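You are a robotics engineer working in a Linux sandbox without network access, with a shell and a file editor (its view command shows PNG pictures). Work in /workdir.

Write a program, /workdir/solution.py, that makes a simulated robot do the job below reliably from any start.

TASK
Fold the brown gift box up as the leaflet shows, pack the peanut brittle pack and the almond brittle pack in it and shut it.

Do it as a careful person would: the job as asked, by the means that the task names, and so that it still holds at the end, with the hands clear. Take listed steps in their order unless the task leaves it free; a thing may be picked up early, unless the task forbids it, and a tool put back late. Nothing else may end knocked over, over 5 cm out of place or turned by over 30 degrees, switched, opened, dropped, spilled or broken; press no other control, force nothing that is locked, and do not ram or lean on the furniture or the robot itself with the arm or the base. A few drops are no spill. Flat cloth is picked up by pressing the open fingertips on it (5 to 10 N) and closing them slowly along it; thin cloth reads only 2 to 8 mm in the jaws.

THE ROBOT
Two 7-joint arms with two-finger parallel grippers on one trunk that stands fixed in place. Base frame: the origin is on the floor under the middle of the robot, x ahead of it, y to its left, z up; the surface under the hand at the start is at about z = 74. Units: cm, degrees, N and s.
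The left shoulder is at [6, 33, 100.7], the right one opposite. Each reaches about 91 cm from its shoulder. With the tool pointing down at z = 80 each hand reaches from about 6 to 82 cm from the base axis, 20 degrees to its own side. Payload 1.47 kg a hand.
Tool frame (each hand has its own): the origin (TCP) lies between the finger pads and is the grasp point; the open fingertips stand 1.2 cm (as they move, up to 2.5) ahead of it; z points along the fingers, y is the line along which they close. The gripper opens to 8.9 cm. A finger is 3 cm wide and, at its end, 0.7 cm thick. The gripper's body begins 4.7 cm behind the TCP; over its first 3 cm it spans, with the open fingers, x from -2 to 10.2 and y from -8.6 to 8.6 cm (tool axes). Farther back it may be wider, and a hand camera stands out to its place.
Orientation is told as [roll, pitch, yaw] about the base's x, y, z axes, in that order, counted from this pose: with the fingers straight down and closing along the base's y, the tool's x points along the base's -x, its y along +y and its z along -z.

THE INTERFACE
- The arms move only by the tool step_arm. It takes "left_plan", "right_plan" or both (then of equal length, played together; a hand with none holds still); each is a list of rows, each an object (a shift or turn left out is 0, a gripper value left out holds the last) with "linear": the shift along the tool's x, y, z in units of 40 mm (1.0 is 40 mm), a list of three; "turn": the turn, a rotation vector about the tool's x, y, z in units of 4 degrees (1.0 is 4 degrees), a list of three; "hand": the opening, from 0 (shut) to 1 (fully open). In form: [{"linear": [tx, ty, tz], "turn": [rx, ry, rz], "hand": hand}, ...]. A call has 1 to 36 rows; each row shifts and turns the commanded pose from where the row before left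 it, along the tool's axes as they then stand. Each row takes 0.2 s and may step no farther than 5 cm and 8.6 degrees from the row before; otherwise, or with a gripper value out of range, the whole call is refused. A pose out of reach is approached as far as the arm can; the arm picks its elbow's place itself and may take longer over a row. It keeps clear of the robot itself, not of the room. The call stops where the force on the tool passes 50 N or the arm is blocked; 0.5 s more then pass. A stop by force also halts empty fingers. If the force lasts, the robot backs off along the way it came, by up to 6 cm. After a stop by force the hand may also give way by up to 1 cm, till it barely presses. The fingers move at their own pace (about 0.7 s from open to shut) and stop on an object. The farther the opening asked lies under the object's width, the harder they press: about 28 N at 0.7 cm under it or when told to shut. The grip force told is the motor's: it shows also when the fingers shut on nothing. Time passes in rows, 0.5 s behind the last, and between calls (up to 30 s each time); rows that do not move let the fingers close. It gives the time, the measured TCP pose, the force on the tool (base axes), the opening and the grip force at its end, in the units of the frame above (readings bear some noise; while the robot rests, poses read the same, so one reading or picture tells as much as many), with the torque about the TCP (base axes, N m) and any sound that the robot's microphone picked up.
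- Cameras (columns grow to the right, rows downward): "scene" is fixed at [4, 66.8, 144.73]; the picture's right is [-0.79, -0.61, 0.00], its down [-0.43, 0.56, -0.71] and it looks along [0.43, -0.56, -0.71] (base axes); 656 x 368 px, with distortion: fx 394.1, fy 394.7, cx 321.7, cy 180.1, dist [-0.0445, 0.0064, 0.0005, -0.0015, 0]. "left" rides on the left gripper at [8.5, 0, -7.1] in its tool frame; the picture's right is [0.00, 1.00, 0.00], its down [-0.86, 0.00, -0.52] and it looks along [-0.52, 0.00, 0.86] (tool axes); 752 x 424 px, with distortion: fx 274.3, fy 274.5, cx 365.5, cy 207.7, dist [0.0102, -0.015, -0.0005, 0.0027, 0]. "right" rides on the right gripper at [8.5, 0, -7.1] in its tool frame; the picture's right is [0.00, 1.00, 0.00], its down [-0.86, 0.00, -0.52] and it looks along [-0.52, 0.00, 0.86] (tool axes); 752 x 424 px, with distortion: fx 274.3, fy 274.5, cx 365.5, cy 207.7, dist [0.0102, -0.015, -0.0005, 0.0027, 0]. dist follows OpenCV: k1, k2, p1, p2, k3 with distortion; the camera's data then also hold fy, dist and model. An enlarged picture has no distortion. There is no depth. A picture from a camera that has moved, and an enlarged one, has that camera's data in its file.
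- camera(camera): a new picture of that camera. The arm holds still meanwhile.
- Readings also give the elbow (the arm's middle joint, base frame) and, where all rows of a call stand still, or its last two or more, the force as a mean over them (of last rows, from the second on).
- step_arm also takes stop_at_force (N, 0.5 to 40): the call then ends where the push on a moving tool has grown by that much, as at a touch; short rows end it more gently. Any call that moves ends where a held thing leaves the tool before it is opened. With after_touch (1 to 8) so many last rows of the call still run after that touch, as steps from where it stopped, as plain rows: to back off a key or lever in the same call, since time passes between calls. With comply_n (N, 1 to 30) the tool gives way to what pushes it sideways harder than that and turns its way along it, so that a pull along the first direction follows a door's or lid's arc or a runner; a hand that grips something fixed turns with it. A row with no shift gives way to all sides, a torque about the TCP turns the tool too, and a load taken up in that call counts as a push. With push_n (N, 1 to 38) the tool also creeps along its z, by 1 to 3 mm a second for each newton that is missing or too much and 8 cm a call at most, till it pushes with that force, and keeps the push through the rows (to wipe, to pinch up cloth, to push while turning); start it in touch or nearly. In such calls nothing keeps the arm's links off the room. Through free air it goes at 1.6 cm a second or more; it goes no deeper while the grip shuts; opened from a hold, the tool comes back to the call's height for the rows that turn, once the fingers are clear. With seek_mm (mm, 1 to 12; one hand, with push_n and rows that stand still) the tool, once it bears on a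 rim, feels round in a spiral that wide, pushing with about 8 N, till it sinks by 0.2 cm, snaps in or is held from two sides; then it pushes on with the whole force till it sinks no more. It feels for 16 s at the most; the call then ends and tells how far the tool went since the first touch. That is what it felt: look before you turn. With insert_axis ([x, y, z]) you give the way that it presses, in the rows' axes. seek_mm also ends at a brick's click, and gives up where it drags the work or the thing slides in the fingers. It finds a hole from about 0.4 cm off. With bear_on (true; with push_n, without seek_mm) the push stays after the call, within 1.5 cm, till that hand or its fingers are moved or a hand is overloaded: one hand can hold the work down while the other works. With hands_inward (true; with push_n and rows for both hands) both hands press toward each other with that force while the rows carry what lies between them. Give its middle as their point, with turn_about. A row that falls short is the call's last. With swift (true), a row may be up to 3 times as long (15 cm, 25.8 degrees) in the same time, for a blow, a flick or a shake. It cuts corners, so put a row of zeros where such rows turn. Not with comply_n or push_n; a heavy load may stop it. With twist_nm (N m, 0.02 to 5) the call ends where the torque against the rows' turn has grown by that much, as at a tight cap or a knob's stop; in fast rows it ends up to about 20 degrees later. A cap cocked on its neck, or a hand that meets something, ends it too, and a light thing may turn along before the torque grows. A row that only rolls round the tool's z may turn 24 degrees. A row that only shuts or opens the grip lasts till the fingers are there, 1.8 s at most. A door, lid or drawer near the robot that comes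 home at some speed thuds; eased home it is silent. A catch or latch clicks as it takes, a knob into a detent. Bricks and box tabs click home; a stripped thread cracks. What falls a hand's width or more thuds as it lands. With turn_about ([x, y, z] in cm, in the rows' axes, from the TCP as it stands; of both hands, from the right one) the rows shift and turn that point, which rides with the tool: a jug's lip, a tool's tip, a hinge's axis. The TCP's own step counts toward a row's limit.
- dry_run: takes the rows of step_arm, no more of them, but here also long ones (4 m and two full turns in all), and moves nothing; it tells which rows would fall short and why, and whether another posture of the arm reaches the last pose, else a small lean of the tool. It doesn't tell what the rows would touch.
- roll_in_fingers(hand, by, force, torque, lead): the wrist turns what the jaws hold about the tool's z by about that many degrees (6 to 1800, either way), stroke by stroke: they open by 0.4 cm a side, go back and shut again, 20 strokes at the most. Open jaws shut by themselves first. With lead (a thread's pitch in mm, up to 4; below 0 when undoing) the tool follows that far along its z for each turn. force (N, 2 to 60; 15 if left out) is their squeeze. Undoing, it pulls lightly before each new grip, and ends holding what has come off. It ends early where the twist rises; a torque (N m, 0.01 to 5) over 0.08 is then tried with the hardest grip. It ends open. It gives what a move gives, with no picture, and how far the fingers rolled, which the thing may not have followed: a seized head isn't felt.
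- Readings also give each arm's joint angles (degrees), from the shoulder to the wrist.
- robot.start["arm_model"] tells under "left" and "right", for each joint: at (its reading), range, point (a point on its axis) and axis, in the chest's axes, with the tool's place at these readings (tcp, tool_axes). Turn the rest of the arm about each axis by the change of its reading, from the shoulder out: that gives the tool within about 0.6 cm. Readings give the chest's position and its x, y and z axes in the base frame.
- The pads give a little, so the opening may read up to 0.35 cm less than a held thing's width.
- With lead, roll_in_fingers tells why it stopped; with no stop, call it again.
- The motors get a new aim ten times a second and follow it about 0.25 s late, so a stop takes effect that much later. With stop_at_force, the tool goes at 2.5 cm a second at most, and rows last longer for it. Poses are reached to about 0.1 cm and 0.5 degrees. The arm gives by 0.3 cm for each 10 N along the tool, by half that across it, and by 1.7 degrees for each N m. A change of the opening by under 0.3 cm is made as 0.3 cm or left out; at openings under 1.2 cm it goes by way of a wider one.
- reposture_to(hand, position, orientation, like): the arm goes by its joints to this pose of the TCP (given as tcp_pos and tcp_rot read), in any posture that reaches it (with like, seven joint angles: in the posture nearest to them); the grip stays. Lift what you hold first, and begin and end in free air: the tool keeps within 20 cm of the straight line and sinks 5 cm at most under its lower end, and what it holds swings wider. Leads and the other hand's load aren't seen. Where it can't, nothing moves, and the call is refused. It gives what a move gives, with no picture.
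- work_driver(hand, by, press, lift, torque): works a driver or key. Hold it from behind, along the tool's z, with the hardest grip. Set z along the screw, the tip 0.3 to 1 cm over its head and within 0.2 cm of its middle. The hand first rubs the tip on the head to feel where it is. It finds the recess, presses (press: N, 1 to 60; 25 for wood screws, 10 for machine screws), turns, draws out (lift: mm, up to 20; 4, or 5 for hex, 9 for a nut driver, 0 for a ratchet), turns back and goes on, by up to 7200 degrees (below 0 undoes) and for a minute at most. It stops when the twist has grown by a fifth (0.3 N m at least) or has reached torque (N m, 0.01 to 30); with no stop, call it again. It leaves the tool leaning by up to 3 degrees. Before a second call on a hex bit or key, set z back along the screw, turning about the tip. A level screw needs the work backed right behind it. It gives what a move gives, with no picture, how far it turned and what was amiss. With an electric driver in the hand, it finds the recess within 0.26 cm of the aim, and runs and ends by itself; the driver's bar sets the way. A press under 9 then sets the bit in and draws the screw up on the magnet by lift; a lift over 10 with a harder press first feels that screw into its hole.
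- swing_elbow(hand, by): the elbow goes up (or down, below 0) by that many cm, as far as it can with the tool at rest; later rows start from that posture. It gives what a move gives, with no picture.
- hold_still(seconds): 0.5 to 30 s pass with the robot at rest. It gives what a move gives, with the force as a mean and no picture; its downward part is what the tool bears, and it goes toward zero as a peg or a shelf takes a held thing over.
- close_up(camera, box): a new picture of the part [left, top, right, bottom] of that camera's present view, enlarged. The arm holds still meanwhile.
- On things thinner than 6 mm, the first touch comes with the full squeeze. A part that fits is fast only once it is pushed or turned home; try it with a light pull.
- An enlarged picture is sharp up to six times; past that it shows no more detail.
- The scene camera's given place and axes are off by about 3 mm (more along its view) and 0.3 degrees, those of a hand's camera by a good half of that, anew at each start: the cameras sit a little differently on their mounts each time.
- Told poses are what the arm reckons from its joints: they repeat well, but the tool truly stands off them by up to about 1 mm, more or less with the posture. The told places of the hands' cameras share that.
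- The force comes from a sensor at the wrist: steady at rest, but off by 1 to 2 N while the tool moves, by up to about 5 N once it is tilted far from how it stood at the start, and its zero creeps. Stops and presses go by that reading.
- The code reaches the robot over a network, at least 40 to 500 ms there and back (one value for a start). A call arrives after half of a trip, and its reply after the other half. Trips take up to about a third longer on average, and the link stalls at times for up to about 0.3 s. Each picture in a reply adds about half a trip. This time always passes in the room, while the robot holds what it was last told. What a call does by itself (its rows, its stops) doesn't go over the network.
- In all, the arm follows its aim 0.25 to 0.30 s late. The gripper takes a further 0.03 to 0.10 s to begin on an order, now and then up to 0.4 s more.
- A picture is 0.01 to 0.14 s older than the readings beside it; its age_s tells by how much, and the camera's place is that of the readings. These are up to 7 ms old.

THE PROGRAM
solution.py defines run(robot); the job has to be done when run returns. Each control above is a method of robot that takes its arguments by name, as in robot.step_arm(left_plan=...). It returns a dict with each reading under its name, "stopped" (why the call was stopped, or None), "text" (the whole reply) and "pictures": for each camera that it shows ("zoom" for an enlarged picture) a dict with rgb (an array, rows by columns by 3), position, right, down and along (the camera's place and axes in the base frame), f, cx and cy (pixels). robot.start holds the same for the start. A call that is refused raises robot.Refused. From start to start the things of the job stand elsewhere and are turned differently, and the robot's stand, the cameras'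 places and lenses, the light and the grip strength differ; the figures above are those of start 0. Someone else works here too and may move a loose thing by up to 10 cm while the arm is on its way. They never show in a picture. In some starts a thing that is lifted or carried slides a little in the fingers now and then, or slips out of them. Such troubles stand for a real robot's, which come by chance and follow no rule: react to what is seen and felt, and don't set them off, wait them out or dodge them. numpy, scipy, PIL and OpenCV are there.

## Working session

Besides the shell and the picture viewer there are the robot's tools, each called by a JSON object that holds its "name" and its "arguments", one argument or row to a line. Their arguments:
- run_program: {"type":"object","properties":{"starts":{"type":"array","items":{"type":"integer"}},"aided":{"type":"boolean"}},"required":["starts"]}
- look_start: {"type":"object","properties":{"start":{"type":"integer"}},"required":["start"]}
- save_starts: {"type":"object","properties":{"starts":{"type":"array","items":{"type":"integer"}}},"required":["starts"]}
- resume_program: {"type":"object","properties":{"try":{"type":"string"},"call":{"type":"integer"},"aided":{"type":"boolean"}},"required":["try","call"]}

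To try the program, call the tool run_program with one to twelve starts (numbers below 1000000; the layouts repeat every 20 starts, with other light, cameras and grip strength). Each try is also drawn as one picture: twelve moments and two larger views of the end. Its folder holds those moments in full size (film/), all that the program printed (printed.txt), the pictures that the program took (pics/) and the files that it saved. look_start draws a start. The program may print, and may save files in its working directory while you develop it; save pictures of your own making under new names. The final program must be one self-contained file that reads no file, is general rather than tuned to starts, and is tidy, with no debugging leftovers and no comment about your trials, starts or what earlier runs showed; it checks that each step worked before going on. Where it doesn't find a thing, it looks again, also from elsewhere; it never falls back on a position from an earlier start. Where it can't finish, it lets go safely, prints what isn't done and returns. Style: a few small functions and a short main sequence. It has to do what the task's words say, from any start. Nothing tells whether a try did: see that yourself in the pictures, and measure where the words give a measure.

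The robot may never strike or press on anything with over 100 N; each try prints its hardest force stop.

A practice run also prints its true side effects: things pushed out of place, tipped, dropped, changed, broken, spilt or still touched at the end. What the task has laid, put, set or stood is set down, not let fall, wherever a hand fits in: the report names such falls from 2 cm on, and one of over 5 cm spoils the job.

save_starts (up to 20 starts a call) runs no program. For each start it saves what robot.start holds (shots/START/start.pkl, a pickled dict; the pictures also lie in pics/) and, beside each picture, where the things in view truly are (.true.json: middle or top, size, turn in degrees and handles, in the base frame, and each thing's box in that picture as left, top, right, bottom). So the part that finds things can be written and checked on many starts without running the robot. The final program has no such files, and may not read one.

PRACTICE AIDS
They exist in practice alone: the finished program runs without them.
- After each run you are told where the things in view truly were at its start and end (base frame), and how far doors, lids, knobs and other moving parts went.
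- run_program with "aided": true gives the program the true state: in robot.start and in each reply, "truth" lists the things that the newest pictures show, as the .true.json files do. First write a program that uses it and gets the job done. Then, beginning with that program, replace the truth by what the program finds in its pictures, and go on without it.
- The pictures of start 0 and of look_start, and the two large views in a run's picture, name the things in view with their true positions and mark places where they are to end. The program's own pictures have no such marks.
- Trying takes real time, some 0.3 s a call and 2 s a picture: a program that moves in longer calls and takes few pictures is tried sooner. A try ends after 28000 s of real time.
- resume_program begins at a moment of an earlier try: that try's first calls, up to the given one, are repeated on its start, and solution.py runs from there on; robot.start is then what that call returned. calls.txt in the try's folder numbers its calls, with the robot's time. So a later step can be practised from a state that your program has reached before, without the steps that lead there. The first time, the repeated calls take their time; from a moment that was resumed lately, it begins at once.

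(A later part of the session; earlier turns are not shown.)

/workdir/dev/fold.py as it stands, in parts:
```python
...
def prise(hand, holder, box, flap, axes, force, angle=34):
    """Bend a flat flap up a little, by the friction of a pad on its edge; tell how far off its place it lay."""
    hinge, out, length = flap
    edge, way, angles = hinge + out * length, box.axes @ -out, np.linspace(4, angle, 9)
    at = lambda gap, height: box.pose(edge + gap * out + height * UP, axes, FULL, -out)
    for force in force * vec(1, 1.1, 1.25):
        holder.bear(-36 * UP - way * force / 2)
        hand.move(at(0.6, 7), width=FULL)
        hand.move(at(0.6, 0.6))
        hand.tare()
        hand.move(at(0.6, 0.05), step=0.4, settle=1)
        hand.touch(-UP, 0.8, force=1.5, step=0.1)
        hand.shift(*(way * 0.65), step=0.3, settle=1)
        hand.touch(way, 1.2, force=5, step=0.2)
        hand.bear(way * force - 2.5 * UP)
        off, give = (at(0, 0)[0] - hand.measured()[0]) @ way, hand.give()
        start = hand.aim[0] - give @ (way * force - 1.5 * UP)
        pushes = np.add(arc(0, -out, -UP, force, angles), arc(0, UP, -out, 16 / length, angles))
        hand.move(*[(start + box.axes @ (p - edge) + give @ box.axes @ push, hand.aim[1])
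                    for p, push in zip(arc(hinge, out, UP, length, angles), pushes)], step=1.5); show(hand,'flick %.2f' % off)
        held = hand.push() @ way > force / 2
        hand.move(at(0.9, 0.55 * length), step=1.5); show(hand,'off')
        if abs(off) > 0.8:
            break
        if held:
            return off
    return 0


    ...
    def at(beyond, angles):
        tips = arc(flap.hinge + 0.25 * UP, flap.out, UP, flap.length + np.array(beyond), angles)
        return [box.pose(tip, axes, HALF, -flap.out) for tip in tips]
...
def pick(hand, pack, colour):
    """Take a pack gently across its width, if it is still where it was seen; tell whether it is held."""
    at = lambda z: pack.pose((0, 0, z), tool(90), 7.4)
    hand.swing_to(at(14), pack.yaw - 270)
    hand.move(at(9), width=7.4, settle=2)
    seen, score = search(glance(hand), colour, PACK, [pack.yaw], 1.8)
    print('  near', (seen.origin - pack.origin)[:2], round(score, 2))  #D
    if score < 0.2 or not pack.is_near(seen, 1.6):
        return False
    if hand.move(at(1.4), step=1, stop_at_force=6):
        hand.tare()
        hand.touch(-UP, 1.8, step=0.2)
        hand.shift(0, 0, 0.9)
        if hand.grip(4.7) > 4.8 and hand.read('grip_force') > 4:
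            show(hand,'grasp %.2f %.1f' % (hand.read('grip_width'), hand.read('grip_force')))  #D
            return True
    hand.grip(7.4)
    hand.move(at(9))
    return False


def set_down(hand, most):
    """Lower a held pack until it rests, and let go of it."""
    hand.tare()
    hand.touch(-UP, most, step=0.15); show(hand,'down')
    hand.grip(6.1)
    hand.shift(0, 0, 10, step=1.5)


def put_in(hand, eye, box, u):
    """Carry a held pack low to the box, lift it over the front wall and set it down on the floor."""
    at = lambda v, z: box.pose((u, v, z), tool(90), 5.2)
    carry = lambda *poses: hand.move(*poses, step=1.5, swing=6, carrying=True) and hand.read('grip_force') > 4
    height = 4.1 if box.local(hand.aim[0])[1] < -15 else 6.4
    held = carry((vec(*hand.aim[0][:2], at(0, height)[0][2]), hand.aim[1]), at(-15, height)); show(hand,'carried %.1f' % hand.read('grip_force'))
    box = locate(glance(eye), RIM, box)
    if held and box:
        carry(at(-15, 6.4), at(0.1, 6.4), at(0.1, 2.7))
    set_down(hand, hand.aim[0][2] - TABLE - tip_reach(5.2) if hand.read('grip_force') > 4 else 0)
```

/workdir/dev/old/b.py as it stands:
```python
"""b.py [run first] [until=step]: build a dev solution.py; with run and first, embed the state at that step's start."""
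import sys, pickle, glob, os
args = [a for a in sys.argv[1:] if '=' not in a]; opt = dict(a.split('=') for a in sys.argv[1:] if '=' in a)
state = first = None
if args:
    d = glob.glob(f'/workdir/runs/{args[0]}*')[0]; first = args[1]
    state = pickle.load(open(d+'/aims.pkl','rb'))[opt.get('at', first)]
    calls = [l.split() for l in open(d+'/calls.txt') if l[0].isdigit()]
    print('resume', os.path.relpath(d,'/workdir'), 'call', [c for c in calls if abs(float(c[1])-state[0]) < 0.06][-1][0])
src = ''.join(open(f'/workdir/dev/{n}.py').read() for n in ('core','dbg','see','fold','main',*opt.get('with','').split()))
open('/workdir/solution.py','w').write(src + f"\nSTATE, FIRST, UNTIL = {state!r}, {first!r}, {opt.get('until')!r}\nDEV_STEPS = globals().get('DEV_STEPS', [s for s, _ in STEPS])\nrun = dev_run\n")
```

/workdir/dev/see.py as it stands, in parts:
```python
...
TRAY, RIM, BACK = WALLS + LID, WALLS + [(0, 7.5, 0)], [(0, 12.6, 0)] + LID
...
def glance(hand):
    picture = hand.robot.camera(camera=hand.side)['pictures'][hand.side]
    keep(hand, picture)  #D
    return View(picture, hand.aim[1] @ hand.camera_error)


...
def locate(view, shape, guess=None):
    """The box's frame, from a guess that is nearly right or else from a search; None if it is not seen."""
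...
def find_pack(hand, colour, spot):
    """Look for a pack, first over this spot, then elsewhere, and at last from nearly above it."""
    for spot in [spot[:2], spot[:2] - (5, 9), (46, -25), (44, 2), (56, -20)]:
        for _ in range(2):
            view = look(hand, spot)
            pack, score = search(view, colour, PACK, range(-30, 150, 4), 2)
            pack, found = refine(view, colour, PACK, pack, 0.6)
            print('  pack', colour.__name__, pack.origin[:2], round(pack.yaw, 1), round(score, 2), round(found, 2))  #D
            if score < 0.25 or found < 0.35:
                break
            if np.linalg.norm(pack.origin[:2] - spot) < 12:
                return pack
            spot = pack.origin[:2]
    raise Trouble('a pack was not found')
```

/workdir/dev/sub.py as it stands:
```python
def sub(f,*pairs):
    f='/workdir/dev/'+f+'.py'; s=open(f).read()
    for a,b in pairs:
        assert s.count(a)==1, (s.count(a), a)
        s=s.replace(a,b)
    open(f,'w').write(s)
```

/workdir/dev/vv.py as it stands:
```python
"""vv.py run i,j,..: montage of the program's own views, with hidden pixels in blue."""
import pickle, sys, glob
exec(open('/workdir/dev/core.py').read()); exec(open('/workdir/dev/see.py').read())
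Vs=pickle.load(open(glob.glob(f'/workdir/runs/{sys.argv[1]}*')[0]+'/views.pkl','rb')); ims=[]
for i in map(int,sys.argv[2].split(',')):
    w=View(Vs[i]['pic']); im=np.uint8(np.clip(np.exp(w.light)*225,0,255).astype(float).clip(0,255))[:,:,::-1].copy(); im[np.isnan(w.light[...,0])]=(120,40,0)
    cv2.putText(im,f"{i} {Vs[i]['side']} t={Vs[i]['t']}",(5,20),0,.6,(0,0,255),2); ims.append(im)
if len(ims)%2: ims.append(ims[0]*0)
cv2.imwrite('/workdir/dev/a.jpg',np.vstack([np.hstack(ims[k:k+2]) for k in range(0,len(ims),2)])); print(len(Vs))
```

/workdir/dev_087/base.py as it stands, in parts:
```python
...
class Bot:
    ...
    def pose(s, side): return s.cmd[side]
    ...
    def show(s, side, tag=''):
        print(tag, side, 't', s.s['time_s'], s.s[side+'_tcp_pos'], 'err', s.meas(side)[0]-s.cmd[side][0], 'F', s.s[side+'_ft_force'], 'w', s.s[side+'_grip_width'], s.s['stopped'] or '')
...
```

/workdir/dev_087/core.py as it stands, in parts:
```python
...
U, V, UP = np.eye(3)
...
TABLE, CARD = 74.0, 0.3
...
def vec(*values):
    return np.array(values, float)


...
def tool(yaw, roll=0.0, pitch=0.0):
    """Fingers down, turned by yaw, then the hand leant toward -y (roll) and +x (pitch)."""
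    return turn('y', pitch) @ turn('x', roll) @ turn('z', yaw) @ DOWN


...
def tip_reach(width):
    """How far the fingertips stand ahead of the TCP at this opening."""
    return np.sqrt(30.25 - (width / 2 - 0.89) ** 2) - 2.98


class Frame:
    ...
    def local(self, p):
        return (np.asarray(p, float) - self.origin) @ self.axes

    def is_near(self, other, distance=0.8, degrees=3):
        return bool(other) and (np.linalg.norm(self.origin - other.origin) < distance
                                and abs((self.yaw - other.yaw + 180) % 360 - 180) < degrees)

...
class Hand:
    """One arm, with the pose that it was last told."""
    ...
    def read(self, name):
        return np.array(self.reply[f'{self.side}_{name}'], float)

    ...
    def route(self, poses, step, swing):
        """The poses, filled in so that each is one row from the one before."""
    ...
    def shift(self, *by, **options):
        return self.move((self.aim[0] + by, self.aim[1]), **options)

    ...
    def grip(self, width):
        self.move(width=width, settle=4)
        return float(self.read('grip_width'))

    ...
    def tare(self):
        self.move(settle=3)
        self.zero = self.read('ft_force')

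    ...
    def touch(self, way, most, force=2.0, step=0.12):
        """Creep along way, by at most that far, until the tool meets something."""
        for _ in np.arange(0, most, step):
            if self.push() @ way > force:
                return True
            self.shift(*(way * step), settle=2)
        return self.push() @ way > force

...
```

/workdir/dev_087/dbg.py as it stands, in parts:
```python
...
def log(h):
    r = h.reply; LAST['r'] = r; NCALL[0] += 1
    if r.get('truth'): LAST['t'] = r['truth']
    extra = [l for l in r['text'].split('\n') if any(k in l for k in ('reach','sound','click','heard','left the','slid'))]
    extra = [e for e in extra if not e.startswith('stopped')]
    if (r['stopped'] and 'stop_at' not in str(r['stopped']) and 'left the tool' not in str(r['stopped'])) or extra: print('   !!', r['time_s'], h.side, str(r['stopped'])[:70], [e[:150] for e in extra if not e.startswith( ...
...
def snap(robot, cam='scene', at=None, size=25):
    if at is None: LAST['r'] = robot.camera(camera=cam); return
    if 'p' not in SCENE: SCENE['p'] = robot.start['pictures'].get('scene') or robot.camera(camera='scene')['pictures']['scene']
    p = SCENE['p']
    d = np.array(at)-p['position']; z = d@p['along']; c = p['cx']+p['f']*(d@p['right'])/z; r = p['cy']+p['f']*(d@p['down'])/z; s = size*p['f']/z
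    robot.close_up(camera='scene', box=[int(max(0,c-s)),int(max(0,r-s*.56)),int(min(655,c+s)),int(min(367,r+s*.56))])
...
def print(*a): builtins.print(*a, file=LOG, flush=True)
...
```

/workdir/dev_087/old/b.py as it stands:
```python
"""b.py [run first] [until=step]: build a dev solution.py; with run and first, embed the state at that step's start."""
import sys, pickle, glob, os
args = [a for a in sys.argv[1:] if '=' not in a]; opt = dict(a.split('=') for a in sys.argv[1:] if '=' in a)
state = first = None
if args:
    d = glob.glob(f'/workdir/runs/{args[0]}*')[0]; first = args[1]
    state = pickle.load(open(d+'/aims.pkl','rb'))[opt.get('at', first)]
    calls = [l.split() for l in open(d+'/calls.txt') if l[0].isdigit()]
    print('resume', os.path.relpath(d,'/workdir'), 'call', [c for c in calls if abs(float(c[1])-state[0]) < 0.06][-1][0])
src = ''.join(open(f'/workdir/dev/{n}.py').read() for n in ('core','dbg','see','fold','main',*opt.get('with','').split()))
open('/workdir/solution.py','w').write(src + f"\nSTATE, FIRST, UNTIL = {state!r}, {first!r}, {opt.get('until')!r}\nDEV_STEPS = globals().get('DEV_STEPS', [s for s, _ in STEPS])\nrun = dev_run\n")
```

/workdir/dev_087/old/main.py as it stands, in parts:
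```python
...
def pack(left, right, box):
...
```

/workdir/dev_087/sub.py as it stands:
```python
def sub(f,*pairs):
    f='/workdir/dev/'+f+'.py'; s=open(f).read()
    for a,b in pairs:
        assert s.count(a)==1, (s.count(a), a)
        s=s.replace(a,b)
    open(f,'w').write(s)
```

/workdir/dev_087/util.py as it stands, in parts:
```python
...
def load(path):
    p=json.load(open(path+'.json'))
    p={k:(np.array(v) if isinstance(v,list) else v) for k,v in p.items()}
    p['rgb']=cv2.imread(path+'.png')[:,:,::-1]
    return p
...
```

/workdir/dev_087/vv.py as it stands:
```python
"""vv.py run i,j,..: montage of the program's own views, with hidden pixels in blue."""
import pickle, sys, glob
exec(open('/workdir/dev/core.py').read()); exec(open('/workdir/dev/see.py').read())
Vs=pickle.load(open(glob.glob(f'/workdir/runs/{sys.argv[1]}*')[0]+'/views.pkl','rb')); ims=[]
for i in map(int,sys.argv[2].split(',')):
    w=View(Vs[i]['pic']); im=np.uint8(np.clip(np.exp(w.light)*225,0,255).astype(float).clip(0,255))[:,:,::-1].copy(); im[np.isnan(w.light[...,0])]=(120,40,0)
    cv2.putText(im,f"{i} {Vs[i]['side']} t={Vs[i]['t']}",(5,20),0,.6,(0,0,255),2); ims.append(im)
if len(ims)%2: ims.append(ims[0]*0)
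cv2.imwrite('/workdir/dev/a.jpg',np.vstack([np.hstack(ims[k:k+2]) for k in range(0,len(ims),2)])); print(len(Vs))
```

```bash
cd /workdir; cat > dev/f1.py <<'E'

# fault injection, development only
FAULTS = ['table', 'wall_in', None, None, None, None, None, None]
_move, _pick, _find = Hand.move, pick, find_pack
NOW = {'fault': None, 'n': 0, 'plan': {'red': ['table', 'wall_in'], 'green': ['off', 'wall_out']}}
def pick(hand, pack, colour):
    plan = NOW['plan'][colour.__name__]
    NOW['fault'], NOW['n'] = plan.pop(0) if plan else None, 0
    print('fault', NOW['fault'])
    ok = _pick(hand, pack, colour)
    if ok and NOW['fault'] == 'off':
        hand.grip(6.5); hand.shift(*(hand.aim[1][:, 0] * 2.6), step=1, settle=1); hand.grip(4.7); show(hand, 'regripped')
    print('picked', ok)
    return ok
def move(self, *poses, **o):
    if o.get('carrying'):
        NOW['n'] += 1
        f = NOW['fault']
        if (f == 'table' and NOW['n'] == 1) or (f in ('wall_in', 'wall_out') and NOW['n'] == 2):
            if f == 'table': part = self.route(poses, 1.5, 6); part = part[:len(part) * 2 // 3]
            else: part = [poses[0], (poses[0][0] + (poses[1][0] - poses[0][0]) * (0.72 if f == 'wall_in' else 0.4), poses[0][1])]
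            _move(self, *part, **o); self.grip(6.5); snap(self.robot, 'left'); show(self, 'dropped'); self.grip(4.7)
            return False
    return _move(self, *poses, **o)
Hand.move = move
def find_pack(hand, colour, spot):
    p = _find(hand, colour, spot); show(hand, 'found'); return p
E
python3 dev/b.py 088_start214 put_packs_in with=f1
```

```text
resume runs/088_start214 call 514
```

{"name": "resume_program", "arguments": {
  "try": "runs/088_start214",
  "call": 514,
  "aided": true
}}

```text
start 214: the program ran to its end; ended at 998 s after 129 calls; force stops 0; side effects: peanut brittle pack was let fall 3 cm into its place; picture: runs/089_start214/film.png
truly, at the start (base frame, cm): brown gift box middle [54.9, 0.3, 74.1], turned -46.0 degrees; peanut brittle pack middle [52.0, -31.7, 75.7], turned 141.0 degrees; brown gift box inside top [55.1, 0.4, 74.3], turned -46.0 degrees; almond brittle pack middle [44.6, -25.9, 75.7], turned 141.0 degrees; brown gift box left front ear middle [40.0, 1.0, 74.1], turned to -0.0 degrees (shut 90.0, open 0.0); brown gift box left side middle [47.3, 8.1, 74.1], turned to 0.0 degrees (shut 90.0, open 0.0); brittle board middle [48.3, -28.8, 74.4], turned 141.0 degrees; brown gift box left back ear middle [54.4, 15.0, 74.1], turned to 0.0 degrees (shut 90.0, open 0.0); brown gift box front wall middle [47.8, -6.6, 74.1], turned to -0.0 degrees (shut 90.0, open 0.0); brown gift box wall top middle [46.0, -8.4, 74.1], turned to -0.0 degrees (shut 90.0, open 0.0); brown gift box inner wall middle [44.1, -10.2, 74.1], turned to 0.0 degrees (shut 90.0, open 0.0); brown gift box right front ear middle [55.2, -14.6, 74.1], turned to -0.0 degrees (shut 90.0, open 0.0); brown gift box back wall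 middle [62.0, 7.2, 74.1], turned to -0.0 degrees (shut 90.0, open 0.0); brown gift box left lid wing middle [62.1, 21.1, 74.1], turned to 0.0 degrees (shut 90.0, open 0.0); brown gift box right side middle [62.6, -7.5, 74.1], turned to 0.0 degrees (shut 90.0, open 0.0)
truly, at the end (base frame, cm): brown gift box middle [46.7, 12.3, 74.1], turned 2.0 degrees; peanut brittle pack middle [50.7, 9.4, 77.6], turned 2.0 degrees; brown gift box inside top [46.7, 12.5, 74.3], turned 2.0 degrees; almond brittle pack middle [44.6, -25.9, 75.7], turned 141.0 degrees; brown gift box lid flap middle [46.3, 26.9, 92.3], turned to 56.2 degrees (shut 90.0, open 0.0); brown gift box wall top middle [46.9, 4.9, 78.7], turned to 89.8 degrees (shut 90.0, open 0.0); brown gift box right lid wing middle [54.4, 24.3, 84.9], turned to 95.1 degrees (shut 90.0, open 0.0); brown gift box lid middle [46.3, 25.5, 84.1], turned to 25.3 degrees (shut 90.0, open 0.0); brown gift box left lid wing middle [38.3, 23.8, 84.9], turned to 95.0 degrees (shut 90.0, open 0.0); brown gift box right front ear middle [52.7, 5.1, 76.4], turned to 89.6 degrees (shut 90.0, open 0.0); brown gift box inner wall middle [46.9, 5.3, 76.4], turned to 89.3 degrees (shut 90.0, open 0.0); brown gift box right side middle [55.3, 12.5, 76.4], turned to 89.1 degrees (shut 90.0, open 0.0); brown gift box front wall middle [46.9, 4.6, 76.4], turned to 89.3 degrees (shut 90.0, open 0.0); brown gift box left front ear middle [41.0, 4.8, 76.4], turned to 89.6 degrees (shut 90.0, open 0.0); brown gift box right back ear middle [52.6, 19.7, 76.4], turned to 91.5 degrees (shut 90.0, open 0.0); brown gift box left side middle [38.0, 12.1, 76.4], turned to 89.3 degrees (shut 90.0, open 0.0)
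truly, parts that move: brown gift box left front ear turns from 90 (shut) to 0 (open) degrees: -0 at the start, -30.5 to 159.5 on the way, 89.6 at the end; brown gift box left side turns from 90 (shut) to 0 (open) degrees: 0 at the start, 0 to 147.2 on the way, 89.3 at the end; brown gift box left back ear turns from 90 (shut) to 0 (open) degrees: 0 at the start, -30.5 to 160.1 on the way, 91.4 at the end; brown gift box front wall turns from 90 (shut) to 0 (open) degrees: -0 at the start, -0 to 90.6 on the way, 89.3 at the end; brown gift box wall top turns from 90 (shut) to 0 (open) degrees: -0 at the start, -0 to 98.2 on the way, 89.8 at the end; brown gift box inner wall turns from 90 (shut) to 0 (open) degrees: 0 at the start, 0 to 108.3 on the way, 89.3 at the end; brown gift box right front ear turns from 90 (shut) to 0 (open) degrees: -0 at the start, -27.9 to 156.1 on the way, 89.6 at the end; brown gift box back wall turns from 90 (shut) to 0 (open) degrees: -0 at the start, -0 to 90.6 on the way, 45 at the end
FAILED put_packs_in Trouble('a pack could not be put in')
```

```bash
cd /workdir; sed -E 's/  +/ /g; s/\[ /[/g; s/ (LBE|RBE|LFE|RFE|LS|RS|WT|IW|FW|LLW|RLW|BW|L|LF)=[-0-9]+//g' runs/089_start214/log.txt | grep -v refit | cut -c1-120 | head -48; python3 dev/vv.py 089 7,8,9,10
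```

```text
== put_packs_in 843 [46. 12.1 0.3] T None 
 pack red [51.7 -31.69] 141.4 0.76 1.0
found r 0 0 0 w5.9 | A=44.6,-25.9,75.7,141 P=52,-31.7,75.7,141 box=46.2,12.3,0
 in box [5.56 -44.21] 141.4
fault table
 near [0.3 -0.31] 0.62
grasp 4.97 9.9 r 0 0 0 w5.0 | P=51.9,-31.7,75.7,142
picked True
dropped r 0 0 0 w6.5 | P=50.5,-13.4,74.9,53
carried 0.2 r 0 0 0 w4.7 | 
down r 0 0 0 w4.7 | 
 pack red [50.48 -13.87] 52.6 0.75 1.0
 pack red [50.33 -13.46] 52.6 0.45 0.78
found r 0 0 0 w6.1 | 
 in box [4.21 -26.03] 52.5
fault wall_in
 near [0.17 -0.04] 0.63
grasp 4.97 9.0 r 0 0 0 w5.0 | 
picked True
carried 9.5 r 0 -1 -1 w5.0 | P=49.6,-2.5,78.9,0
dropped r 0 0 0 w6.5 | P=50.1,9.3,77.7,0,28
down r 0 0 0 w4.7 | 
 pack red [50.58 9.19] 7.6 0.73 0.54
found r 0 0 0 w6.1 | 
 in box [4.55 -3.51] 7.5
fault None
 near [-0.58 0.31] 0.59
 !! 933.1 right stopped in row 7 (right hand): the force on the tool changed by as muc []
picked False
 pack red [50.33 9.03] 2.3 0.76 0.69
found r 0 0 0 w7.4 | P=50.2,9.3,77.7,0,28
 in box [4.3 -3.63] 2.2
fault None
 near [0.17 -0.03] 0.6
 !! 947.4 right stopped in row 7 (right hand): the force on the tool changed by as muc []
picked False
 pack red [50.03 9.06] -0.6 0.76 0.71
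found r 0 0 0 w7.4 | P=50.3,9.3,77.7,1,28 box=46.3,12.3,1
 in box [3.83 -3.6 ] -1.2
fault None
 near [0.47 -0.06] 0.57
 !! 962.2 right stopped in row 7 (right hand): the force on the tool changed by as muc []
picked False
 pack red [50.65 9.2 ] 4.9 0.75 0.64
found r 0 0 0 w7.4 | P=50.4,9.4,77.7,1,28 box=46.4,12.3,1
 in box [4.4 -3.56] 4.2
fault None
 near [-0.15 0.3 ] 0.6Traceback (most recent call last):
  File "/workdir/dev/vv.py", line 6, in <module>
    w=View(Vs[i]['pic']); im=np.uint8(np.clip(np.exp(w.light)*225,0,255).astype(float).clip(0,255))[:,:,::-1].copy(); im[np.isnan(w.light[...,0])]=(120,40,0)
TypeError: View.__init__() missing 1 required positional argument: 'error'
```

View /workdir/dev/a.jpg

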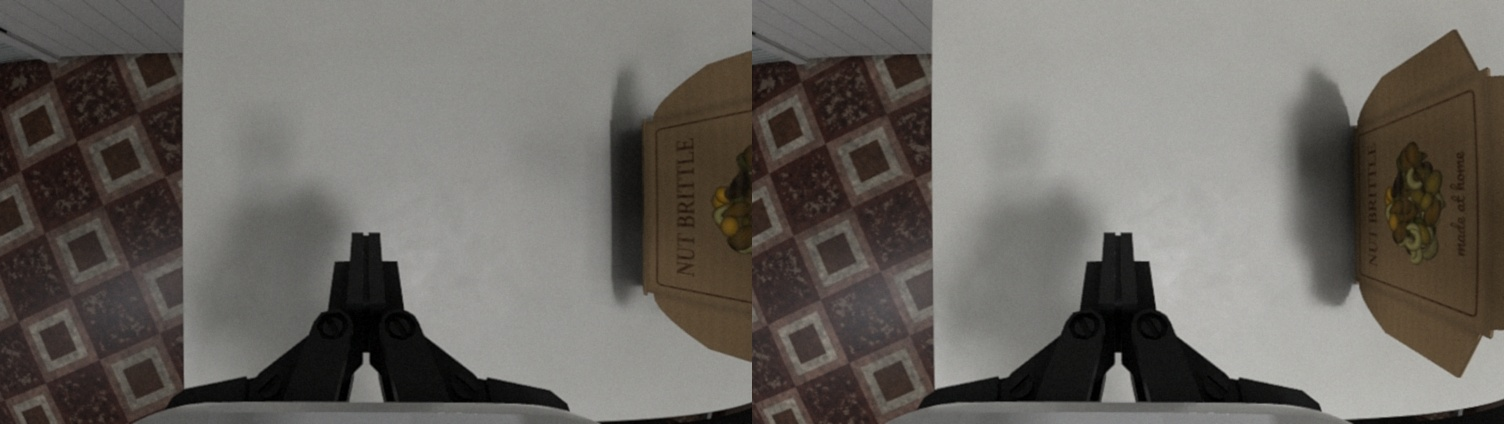

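```bash
cd /workdir; sed -i "s/View(Vs\[i\]\['pic'\])/View(Vs[i]['pic'], 0)/" dev/vv.py; cat > /tmp/e.py <<'E'
exec(open('/workdir/dev/sub.py').read())
sub('fold',('''    if hand.move(at(1.4), step=1, stop_at_force=6):
        hand.tare()
        hand.touch(-UP, 1.8, step=0.2)
        hand.shift(0, 0, 0.9)
        if hand.grip(4.7) > 4.8 and hand.read('grip_force') > 4:
            show(hand,'grasp %.2f %.1f' % (hand.read('grip_width'), hand.read('grip_force')))  #D
            return True
''','''    hand.tare()
    hand.move(at(1.4), step=1, stop_at_force=6)
    hand.touch(-UP, 1.8, step=0.2)
    hand.shift(0, 0, 0.9)
    if hand.grip(4.7) > 4.8 and hand.read('grip_force') > 4:
        show(hand,'grasp %.2f %.1f z %.1f' % (hand.read('grip_width'), hand.read('grip_force'), hand.aim[0][2] - TABLE - tip_reach(5)))  #D
        return True
'''),
('''    height = 4.1 if box.local(hand.aim[0])[1] < -15 else 6.4
    held = carry((vec(*hand.aim[0][:2], at(0, height)[0][2]), hand.aim[1]), at(-15, height));''',
'''    near = np.clip(box.local(hand.aim[0])[1], -15, 0)
    stop = at(near, 6.4 if near > -15 else 4.1)
    held = carry((vec(*hand.aim[0][:2], stop[0][2]), hand.aim[1]), stop);'''),
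("carry(at(-15, 6.4), at(0.1, 6.4), at(0.1, 2.7))","carry(at(near, 6.4), at(0.1, 6.4), at(0.1, 2.7))"))
E
python3 /tmp/e.py; python3 dev/b.py 088_start214 put_packs_in with=f1
```

```text
resume runs/088_start214 call 514
```

{"name": "resume_program", "arguments": {
  "try": "runs/088_start214",
  "call": 514,
  "aided": true
}}

```text
start 214: the program ran to its end; ended at 1318 s after 393 calls; force stops 0; side effects: none; picture: runs/090_start214/film.png
truly, at the start (base frame, cm): brown gift box middle [54.9, 0.3, 74.1], turned -46.0 degrees; peanut brittle pack middle [52.0, -31.7, 75.7], turned 141.0 degrees; brown gift box inside top [55.1, 0.4, 74.3], turned -46.0 degrees; almond brittle pack middle [44.6, -25.9, 75.7], turned 141.0 degrees; brown gift box left front ear middle [40.0, 1.0, 74.1], turned to -0.0 degrees (shut 90.0, open 0.0); brown gift box left side middle [47.3, 8.1, 74.1], turned to 0.0 degrees (shut 90.0, open 0.0); brittle board middle [48.3, -28.8, 74.4], turned 141.0 degrees; brown gift box left back ear middle [54.4, 15.0, 74.1], turned to 0.0 degrees (shut 90.0, open 0.0); brown gift box front wall middle [47.8, -6.6, 74.1], turned to -0.0 degrees (shut 90.0, open 0.0); brown gift box wall top middle [46.0, -8.4, 74.1], turned to -0.0 degrees (shut 90.0, open 0.0); brown gift box inner wall middle [44.1, -10.2, 74.1], turned to 0.0 degrees (shut 90.0, open 0.0); brown gift box right front ear middle [55.2, -14.6, 74.1], turned to -0.0 degrees (shut 90.0, open 0.0); brown gift box back wall middle [62.0, 7.2, 74.1], turned to -0.0 degrees (shut 90.0, open 0.0); brown gift box left lid wing middle [62.1, 21.1, 74.1], turned to 0.0 degrees (shut 90.0, open 0.0); brown gift box right side middle [62.6, -7.5,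 74.1], turned to 0.0 degrees (shut 90.0, open 0.0)
truly, at the end (base frame, cm): brown gift box middle [45.9, 12.2, 74.1], turned 0.0 degrees; peanut brittle pack middle [49.2, 8.7, 77.8], turned -1.0 degrees; brown gift box inside top [45.9, 12.4, 74.3], turned 0.0 degrees; almond brittle pack middle [44.6, -25.9, 75.7], turned 141.0 degrees; brown gift box lid flap middle [46.0, 26.7, 92.3], turned to 56.2 degrees (shut 90.0, open 0.0); brown gift box wall top middle [45.9, 4.9, 78.7], turned to 89.8 degrees (shut 90.0, open 0.0); brown gift box lid middle [46.0, 25.4, 84.1], turned to 25.4 degrees (shut 90.0, open 0.0); brown gift box right lid wing middle [54.0, 23.9, 84.9], turned to 95.1 degrees (shut 90.0, open 0.0); brown gift box left lid wing middle [37.9, 23.9, 84.9], turned to 95.0 degrees (shut 90.0, open 0.0); brown gift box right front ear middle [51.7, 4.8, 76.4], turned to 89.6 degrees (shut 90.0, open 0.0); brown gift box inner wall middle [45.9, 5.2, 76.4], turned to 89.3 degrees (shut 90.0, open 0.0); brown gift box front wall middle [45.9, 4.5, 76.4], turned to 89.3 degrees (shut 90.0, open 0.0); brown gift box right side middle [54.6, 12.2, 76.4], turned to 89.2 degrees (shut 90.0, open 0.0); brown gift box left front ear middle [40.0, 4.9, 76.4], turned to 89.6 degrees (shut 90.0, open 0.0); brown gift box right back ear middle [52.1, 19.4, 76.4], turned to 91.4 degrees (shut 90.0, open 0.0); brown gift box left side middle [37.2, 12.3, 76.4], turned to 89.3 degrees (shut 90.0, open 0.0)
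truly, parts that move: brown gift box left front ear turns from 90 (shut) to 0 (open) degrees: -0 at the start, -0 to 89.6 on the way, 89.6 at the end; brown gift box left side turns from 90 (shut) to 0 (open) degrees: 0 at the start, 0 to 89.3 on the way, 89.3 at the end; brown gift box left back ear turns from 90 (shut) to 0 (open) degrees: 0 at the start, 0 to 91.4 on the way, 91.4 at the end; brown gift box front wall turns from 90 (shut) to 0 (open) degrees: -0 at the start, -0 to 89.4 on the way, 89.3 at the end; brown gift box wall top turns from 90 (shut) to 0 (open) degrees: -0 at the start, -0 to 89.8 on the way, 89.8 at the end; brown gift box inner wall turns from 90 (shut) to 0 (open) degrees: 0 at the start, 0 to 89.3 on the way, 89.3 at the end; brown gift box right front ear turns from 90 (shut) to 0 (open) degrees: -0 at the start, -0 to 89.6 on the way, 89.6 at the end; brown gift box back wall turns from 90 (shut) to 0 (open) degrees: -0 at the start, -0 to 45.7 on the way, 45.3 at the end
FAILED put_packs_in Trouble('a pack could not be put in')
```

```bash
cd /workdir; cat > dev/k.sh <<'E'
sed -E 's/  +/ /g; s/\[ /[/g; s/ (LBE|RBE|LFE|RFE|LS|RS|WT|IW|FW|LLW|RLW|BW|L|LF)=[-0-9]+//g' /workdir/runs/$1*/log.txt | sed '/^== shut/q' | grep -vE '^ (refit|near|pack)|^picked True|^found.*\| $|^carried [0-9.]+ r.*\| $' | cut -c1-110
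E
sh dev/k.sh 090 | head -60; tail -2 runs/090*/log.txt
```

```text
== put_packs_in 843 [46. 12.1 0.3] T None 
found r 0 0 -1 w5.9 | A=44.6,-25.9,75.7,141 P=52,-31.7,75.7,141 box=46.2,12.3,0
 in box [5.65 -44.24] 141.3
fault table
grasp 4.97 8.4 z 1.0 r -1 0 1 w5.0 | P=51.9,-31.6,75.7,141
dropped r 0 0 0 w6.5 | P=50.3,-13.3,74.9,55
down r 0 0 0 w4.7 | 
 in box [3.97 -25.85] 54.7
fault wall_in
grasp 4.97 9.9 z 0.2 r 0 0 2 w5.0 | P=50.3,-13.4,74.9,55
carried 9.0 r 0 0 -1 w5.0 | P=49.5,-2.6,78.7,0
dropped r 0 0 0 w6.5 | P=49.5,8.4,77.9,0,32
down r 0 0 0 w4.7 | 
 in box [3.13 -4.2 ] -0.8
fault None
grasp 4.97 7.1 z 0.4 r 0 0 0 w5.0 | P=49.2,8.5,77.9,0,31 box=46.1,12.3,0
carried 7.0 r 0 0 -1 w5.0 | P=49.5,8.5,83.9,1,31
 search [42.79 14.93] 22.7 0.48 0.1
down r 0 -1 4 w5.0 | P=49.5,8.5,77.9,0,31
 in box [3.35 -4.12] 0.4
fault None
grasp 4.97 6.7 z 0.4 r -1 0 2 w5.0 | P=49.3,8.5,77.9,0,31
carried 7.0 r 0 0 -1 w5.0 | P=49.4,8.5,83.8,0,31
 search [42.57 15.03] 24.1 0.48 0.09
down r 0 0 2 w5.0 | P=49.4,8.5,77.9,0,31
 in box [3.29 -4.07] -0.4
fault None
grasp 4.97 6.6 z 0.4 r 0 0 2 w5.0 | P=49.3,8.6,77.8,0,31 box=46,12.3,0
carried 6.4 r 0 0 -1 w5.0 | P=49.4,8.6,83.9,0,31 box=46,12.2,0
 search [42.71 14.93] 22.5 0.48 0.09
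down r -1 -1 5 w5.0 | P=49.4,8.6,77.9,0,31
found r 0 0 1 w6.1 | P=49.4,8.6,77.8,0,31
 in box [3.37 -4.06] 0.3
fault None
grasp 4.97 7.2 z 0.4 r -1 -1 2 w5.0 | P=49.2,8.5,77.9,0,31 box=45.9,12.2,0
carried 7.0 r 0 0 -1 w5.0 | P=49.2,8.5,83.8,-1,31
 search [42.64 14.92] 21.6 0.48 0.09
down r -1 -1 4 w5.0 | P=49.3,8.6,77.8,0,31
 in box [3.35 -4.64] -0.0
fault None
grasp 4.97 7.4 z 0.6 r 0 0 2 w5.0 | P=49.1,8.7,77.8,-1,30
carried 6.2 r 0 0 -1 w5.0 | P=49.2,8.7,83.5,-1,30
 search [42.79 14.79] 21.0 0.48 0.09
down r 0 0 3 w5.0 | P=49.2,8.7,77.8,-1,30
Traceback (most recent call last):
 File "solution.py", line 312, in dev_run
 mark(L, R, box, step.__name__); box = step(L, R, box)
 ~~~~^^^^^^^^^^^
 File "solution.py", line 1011, in put_packs_in
 for _ in attempts('a pack could not be put in', 7):
 ~~~~~~~~^^^^^^^^^^^^^^^^^^^^^^^^^^^^^^^^^
 File "solution.py", line 27, in attempts
 raise Trouble(trouble)
<run_path>.Trouble: a pack could not be put in

<run_path>.Trouble: a pack could not be put in
```

```bash
cd /workdir; cat > /tmp/e.py <<'E'
s=open('/workdir/dev/fold.py').read()
a=s.index('def put_in')
s=s[:a]+'''def put_in(hand, eye, box, u):
    """Carry a held pack low to the box, lift it over the front wall and set it down on the floor."""
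    at = lambda v, z: box.pose((u, v, z), tool(90), 5.2)
    lifted = lambda z: (vec(*hand.aim[0][:2], at(0, z)[0][2]), hand.aim[1])
    carry = lambda *poses: hand.move(*poses, step=1.5, swing=6, carrying=True) and hand.read('grip_force') > 4
    if box.local(hand.aim[0])[1] < -15:
        box = carry(lifted(4.1), at(-15, 4.1)) and locate(glance(eye), RIM, box); show(hand,'carried %.1f' % hand.read('grip_force'))
    if box:
        carry(lifted(6.4), at(0.1, 6.4), at(0.1, 2.7))
    set_down(hand, hand.aim[0][2] - TABLE - tip_reach(5.2) if hand.read('grip_force') > 4 else 0)
'''
open('/workdir/dev/fold.py','w').write(s)
E
python3 /tmp/e.py; python3 dev/b.py 088_start214 put_packs_in with=f1
```

```text
resume runs/088_start214 call 514
```

{"name": "resume_program", "arguments": {
  "try": "runs/088_start214",
  "call": 514,
  "aided": true
}}

```text
start 214: the program ran to its end; ended at 1086 s after 205 calls; force stops 0; side effects: none; picture: runs/091_start214/film.png
truly, at the start (base frame, cm): brown gift box middle [54.9, 0.3, 74.1], turned -46.0 degrees; peanut brittle pack middle [52.0, -31.7, 75.7], turned 141.0 degrees; brown gift box inside top [55.1, 0.4, 74.3], turned -46.0 degrees; almond brittle pack middle [44.6, -25.9, 75.7], turned 141.0 degrees; brown gift box left front ear middle [40.0, 1.0, 74.1], turned to -0.0 degrees (shut 90.0, open 0.0); brown gift box left side middle [47.3, 8.1, 74.1], turned to 0.0 degrees (shut 90.0, open 0.0); brittle board middle [48.3, -28.8, 74.4], turned 141.0 degrees; brown gift box left back ear middle [54.4, 15.0, 74.1], turned to 0.0 degrees (shut 90.0, open 0.0); brown gift box front wall middle [47.8, -6.6, 74.1], turned to -0.0 degrees (shut 90.0, open 0.0); brown gift box wall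 top middle [46.0, -8.4, 74.1], turned to -0.0 degrees (shut 90.0, open 0.0); brown gift box inner wall middle [44.1, -10.2, 74.1], turned to 0.0 degrees (shut 90.0, open 0.0); brown gift box right front ear middle [55.2, -14.6, 74.1], turned to -0.0 degrees (shut 90.0, open 0.0); brown gift box back wall middle [62.0, 7.2, 74.1], turned to -0.0 degrees (shut 90.0, open 0.0); brown gift box left lid wing middle [62.1, 21.1, 74.1], turned to 0.0 degrees (shut 90.0, open 0.0); brown gift box right side middle [62.6, -7.5, 74.1], turned to 0.0 degrees (shut 90.0, open 0.0)
truly, at the end (base frame, cm): brown gift box middle [46.5, 13.5, 74.1], turned -1.0 degrees; peanut brittle pack middle [49.7, 13.7, 75.2], turned -1.0 degrees; brown gift box inside top [46.5, 13.7, 74.3], turned -1.0 degrees; almond brittle pack middle [43.2, 16.1, 77.3], turned -1.0 degrees; brown gift box lid flap middle [46.7, 28.1, 92.3], turned to 56.2 degrees (shut 90.0, open 0.0); brown gift box left lid wing middle [38.6, 25.4, 84.9], turned to 95.0 degrees (shut 90.0, open 0.0); brown gift box lid middle [46.6, 26.7, 84.1], turned to 25.4 degrees (shut 90.0, open 0.0); brown gift box right lid wing middle [54.7, 25.1, 84.9], turned to 95.2 degrees (shut 90.0, open 0.0); brown gift box wall top middle [46.3, 6.1, 78.7], turned to 89.8 degrees (shut 90.0, open 0.0); brown gift box left back ear middle [40.5, 21.0, 76.4], turned to 87.5 degrees (shut 90.0, open 0.0); brown gift box left side middle [37.8, 13.6, 76.4], turned to 90.2 degrees (shut 90.0, open 0.0); brown gift box back wall middle [46.6, 22.8, 75.8], turned to 44.9 degrees (shut 90.0, open 0.0); brown gift box inner wall middle [46.4, 6.5, 76.4], turned to 89.3 degrees (shut 90.0, open 0.0); brown gift box right back ear middle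 [52.7, 20.7, 76.4], turned to 91.4 degrees (shut 90.0, open 0.0); brown gift box left front ear middle [40.6, 6.2, 76.4], turned to 89.6 degrees (shut 90.0, open 0.0); brown gift box front wall middle [46.3, 5.8, 76.4], turned to 89.4 degrees (shut 90.0, open 0.0)
truly, parts that move: brown gift box left front ear turns from 90 (shut) to 0 (open) degrees: -0 at the start, -0 to 89.6 on the way, 89.6 at the end; brown gift box left side turns from 90 (shut) to 0 (open) degrees: 0 at the start, 0 to 90.2 on the way, 90.2 at the end; brown gift box left back ear turns from 90 (shut) to 0 (open) degrees: 0 at the start, 0 to 91.4 on the way, 87.5 at the end; brown gift box front wall turns from 90 (shut) to 0 (open) degrees: -0 at the start, -0 to 89.4 on the way, 89.4 at the end; brown gift box wall top turns from 90 (shut) to 0 (open) degrees: -0 at the start, -0 to 89.8 on the way, 89.8 at the end; brown gift box inner wall turns from 90 (shut) to 0 (open) degrees: 0 at the start, 0 to 89.3 on the way, 89.3 at the end; brown gift box right front ear turns from 90 (shut) to 0 (open) degrees: -0 at the start, -0 to 89.6 on the way, 89.6 at the end; brown gift box back wall turns from 90 (shut) to 0 (open) degrees: -0 at the start, -0 to 45.7 on the way, 44.9 at the end
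FAILED put_packs_in Trouble('a pack could not be put in')
```

```bash
cd /workdir; sh dev/k.sh 091 | sed -n '9,60p'; tail -2 runs/091*/log.txt
```

```text
fault wall_in
grasp 4.97 9.4 z 0.2 r 0 0 0 w5.0 | P=50.5,-13.4,74.9,53
carried 10.0 r 0 0 -1 w5.0 | P=49.5,-2.5,78.9,1
dropped r 0 0 0 w6.5 | P=49.4,8.8,77.8,0,30
down r 0 0 0 w4.7 | 
 in box [3.09 -4.39] -0.2
fault None
grasp 4.97 7.0 z 0.4 r 0 0 0 w5.0 | P=49.1,8.9,77.8,0,30
down r 0 0 2 w5.0 | P=49.5,13.3,77.8,1,30
found r 0 0 1 w6.1 | P=49.4,12.6,75.2,0
 in box [3.18 -0.44] -0.1
 in box [-1.58 -38.49] 141.2
fault off
grasp 4.97 7.4 z 1.0 r 0 0 0 w5.0 | 
regripped r 0 0 0 w5.0 | A=44.6,-25.8,75.7,141
carried 9.6 r 0 0 -1 w5.0 | A=42.8,0.1,78.8,0 P=49.7,13.7,75.2,-1 box=46.5,13.4,0
down r -2 -1 3 w5.0 | A=43.2,16.1,77.3,-1,24 box=46.5,13.5,-1
found r -1 0 -1 w6.1 |
 in box [-3.24 2.96] 0.1
fault wall_out
picked False
 in box [-3.1 2.49] -2.5
fault None
picked False
 in box [-3.1 2.51] -2.3
fault None
picked False
 in box [-3.1 2.53] -2.2
fault None
picked False
 in box [-3.08 2.51] -2.2
fault None
picked False
 in box [-3.11 2.52] -2.3
fault None
picked False
Traceback (most recent call last):
 File "solution.py", line 312, in dev_run
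 mark(L, R, box, step.__name__); box = step(L, R, box)
 ~~~~^^^^^^^^^^^
 File "solution.py", line 1010, in put_packs_in
 for _ in attempts('a pack could not be put in', 7):
 ~~~~~~~~^^^^^^^^^^^^^^^^^^^^^^^^^^^^^^^^^
 File "solution.py", line 27, in attempts
 raise Trouble(trouble)
<run_path>.Trouble: a pack could not be put in

<run_path>.Trouble: a pack could not be put in
```

```bash
cd /workdir; grep -A40 '^fault off' runs/091*/log.txt | grep -E 'near|pack green' | head -8; grep -h near runs/09[01]*/log.txt | tr '\n' ' ' | sed -E 's/ +/ /g' | cut -c1-600; python3 - <<'E'
import pickle,glob
V=pickle.load(open(glob.glob('/workdir/runs/091*')[0]+'/views.pkl','rb'))
print([(i,v['side'][0],round(v['t'])) for i,v in enumerate(V)][12:26])
E
python3 dev/vv.py 091 18,20
```

```text
  near [ 0.01 -0.06] 0.56
  pack green [43.14 16.76] -0.8 0.58 0.61
  near [0.36 4.24] 0.45
  pack green [43.3  16.26] -3.6 0.62 0.78
  near [0.2  4.74] 0.56
  pack green [43.29 16.29] -3.4 0.62 0.79
  near [0.21 4.71] 0.57
  pack green [43.3  16.28] -3.3 0.61 0.79
 near [-0.25 -0.34] 0.63 near [ 0.42 -0.14] 0.74 near [ 0.33 -0.56] 0.49 near [ 0.24 -0.59] 0.5 near [ 0.35 -0.63] 0.52 near [ 0.33 -0.65] 0.53 near [ 0.4 -0. ] 0.52 near [-0.25 -0.34] 0.62 near [ 0.16 -0.14] 0.64 near [0.36 0.2 ] 0.53 near [ 0.01 -0.06] 0.56 near [0.36 4.24] 0.45 near [0.2 4.74] 0.56 near [0.21 4.71] 0.57 near [0.2 4.72] 0.56 near [0.21 4.71] 0.57 near [0.23 4.71] 0.57 
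[(12, 'l', 975), (13, 'r', 978), (14, 'l', 980), (15, 'r', 984), (16, 'l', 1007), (17, 'r', 1030), (18, 'l', 1032), (19, 'r', 1036), (20, 'r', 1039), (21, 'l', 1041), (22, 'r', 1045), (23, 'r', 1048), (24, 'l', 1050), (25, 'r', 1054)]
35/workdir/dev/vv.py:6: RuntimeWarning: invalid value encountered in cast
  w=View(Vs[i]['pic'], 0); im=np.uint8(np.clip(np.exp(w.light)*225,0,255).astype(float).clip(0,255))[:,:,::-1].copy(); im[np.isnan(w.light[...,0])]=(120,40,0)
```

View /workdir/dev/a.jpg

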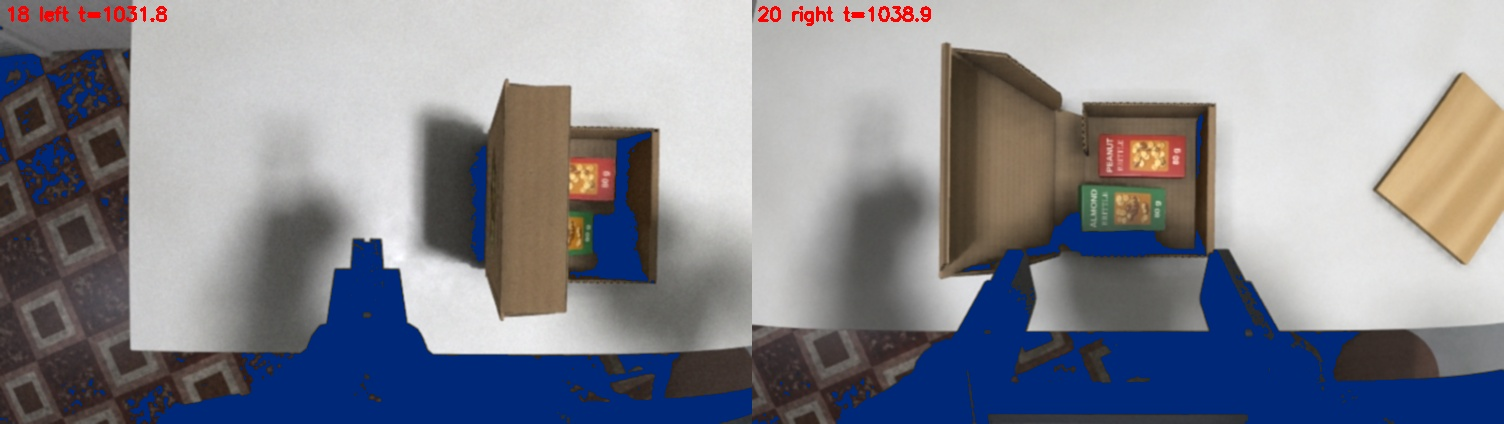

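```bash
cd /workdir; cat > /tmp/e.py <<'E'
exec(open('/workdir/dev/sub.py').read())
sub('fold',('def pick(hand, pack, colour):','def pick(hand, pack, colour, slack):'),
('pack.is_near(seen, 1.6)','pack.is_near(seen, slack)'),
('box.local(hand.aim[0])[1] < -15:','box.local(hand.aim[0])[1] < -17:'),('at(-15, 4.1)','at(-17, 4.1)'))
sub('main',('''            spot = pack.origin
            if pick(right, pack, colour):
''','''            spot, may_lean = pack.origin, v.max() > -9
            if pick(right, pack, colour, slack=6 if may_lean else 1.6):
'''))
s=open('/workdir/dev/f1.py').read()
s=s.replace('def pick(hand, pack, colour):','def pick(hand, pack, colour, slack):').replace('_pick(hand, pack, colour)','_pick(hand, pack, colour, slack)')
s=s.replace("'red': ['table', 'wall_in'], 'green': ['off', 'wall_out']","'red': ['wall_out'], 'green': ['off']")
open('/workdir/dev/f1.py','w').write(s)
E
python3 /tmp/e.py; python3 dev/b.py 088_start214 put_packs_in with=f1
```

```text
resume runs/088_start214 call 514
```

{"name": "resume_program", "arguments": {
  "try": "runs/088_start214",
  "call": 514,
  "aided": true
}}

```text
start 214: the program ran to its end; ended at 1168 s after 253 calls; force stops 0; side effects: none; picture: runs/092_start214/film.png
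truly, at the start (base frame, cm): brown gift box middle [54.9, 0.3, 74.1], turned -46.0 degrees; peanut brittle pack middle [52.0, -31.7, 75.7], turned 141.0 degrees; brown gift box inside top [55.1, 0.4, 74.3], turned -46.0 degrees; almond brittle pack middle [44.6, -25.9, 75.7], turned 141.0 degrees; brown gift box left front ear middle [40.0, 1.0, 74.1], turned to -0.0 degrees (shut 90.0, open 0.0); brown gift box left side middle [47.3, 8.1, 74.1], turned to 0.0 degrees (shut 90.0, open 0.0); brittle board middle [48.3, -28.8, 74.4], turned 141.0 degrees; brown gift box left back ear middle [54.4, 15.0, 74.1], turned to 0.0 degrees (shut 90.0, open 0.0); brown gift box front wall middle [47.8, -6.6, 74.1], turned to -0.0 degrees (shut 90.0, open 0.0); brown gift box wall top middle [46.0, -8.4, 74.1], turned to -0.0 degrees (shut 90.0, open 0.0); brown gift box inner wall middle [44.1, -10.2, 74.1], turned to 0.0 degrees (shut 90.0, open 0.0); brown gift box right front ear middle [55.2, -14.6, 74.1], turned to -0.0 degrees (shut 90.0, open 0.0); brown gift box back wall middle [62.0, 7.2, 74.1], turned to -0.0 degrees (shut 90.0, open 0.0); brown gift box left lid wing middle [62.1, 21.1, 74.1], turned to 0.0 degrees (shut 90.0, open 0.0); brown gift box right side middle [62.6, -7.5, 74.1], turned to 0.0 degrees (shut 90.0, open 0.0)
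truly, at the end (base frame, cm): brown gift box middle [44.4, 20.1, 74.1], turned 10.0 degrees; peanut brittle pack middle [48.3, 19.5, 75.2], turned 10.0 degrees; brown gift box inside top [44.4, 20.3, 74.3], turned 10.0 degrees; almond brittle pack middle [41.5, 17.8, 77.4], turned 9.0 degrees; brown gift box lid flap middle [41.6, 35.6, 91.9], turned to 56.2 degrees (shut 90.0, open 0.0); brown gift box right lid wing middle [50.1, 33.8, 84.7], turned to 95.1 degrees (shut 90.0, open 0.0); brown gift box wall top middle [45.7, 12.9, 78.7], turned to 89.8 degrees (shut 90.0, open 0.0); brown gift box lid middle [42.0, 33.8, 83.8], turned to 23.3 degrees (shut 90.0, open 0.0); brown gift box front wall middle [45.8, 12.6, 76.4], turned to 89.3 degrees (shut 90.0, open 0.0); brown gift box inner wall middle [45.6, 13.3, 76.4], turned to 89.3 degrees (shut 90.0, open 0.0); brown gift box left lid wing middle [34.3, 30.9, 84.7], turned to 95.0 degrees (shut 90.0, open 0.0); brown gift box right back ear middle [49.2, 28.4, 76.4], turned to 91.3 degrees (shut 90.0, open 0.0); brown gift box right side middle [53.0, 21.7, 76.4], turned to 89.2 degrees (shut 90.0, open 0.0); brown gift box left side middle [35.9, 18.6, 76.4], turned to 89.2 degrees (shut 90.0, open 0.0); brown gift box back wall middle [42.8, 29.3, 75.7], turned to 43.0 degrees (shut 90.0, open 0.0); brown gift box left back ear middle [37.1, 26.2, 76.4], turned to 91.3 degrees (shut 90.0, open 0.0)
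truly, parts that move: brown gift box left front ear turns from 90 (shut) to 0 (open) degrees: -0 at the start, -0 to 91 on the way, 89.6 at the end; brown gift box left side turns from 90 (shut) to 0 (open) degrees: 0 at the start, 0 to 89.3 on the way, 89.2 at the end; brown gift box left back ear turns from 90 (shut) to 0 (open) degrees: 0 at the start, 0 to 91.4 on the way, 91.3 at the end; brown gift box front wall turns from 90 (shut) to 0 (open) degrees: -0 at the start, -0 to 90.7 on the way, 89.3 at the end; brown gift box wall top turns from 90 (shut) to 0 (open) degrees: -0 at the start, -0 to 89.8 on the way, 89.8 at the end; brown gift box inner wall turns from 90 (shut) to 0 (open) degrees: 0 at the start, 0 to 89.3 on the way, 89.3 at the end; brown gift box right front ear turns from 90 (shut) to 0 (open) degrees: -0 at the start, -0 to 90.3 on the way, 89.6 at the end; brown gift box back wall turns from 90 (shut) to 0 (open) degrees: -0 at the start, -0 to 45.7 on the way, 43 at the end
FAILED shut Trouble('the box was not found')
```

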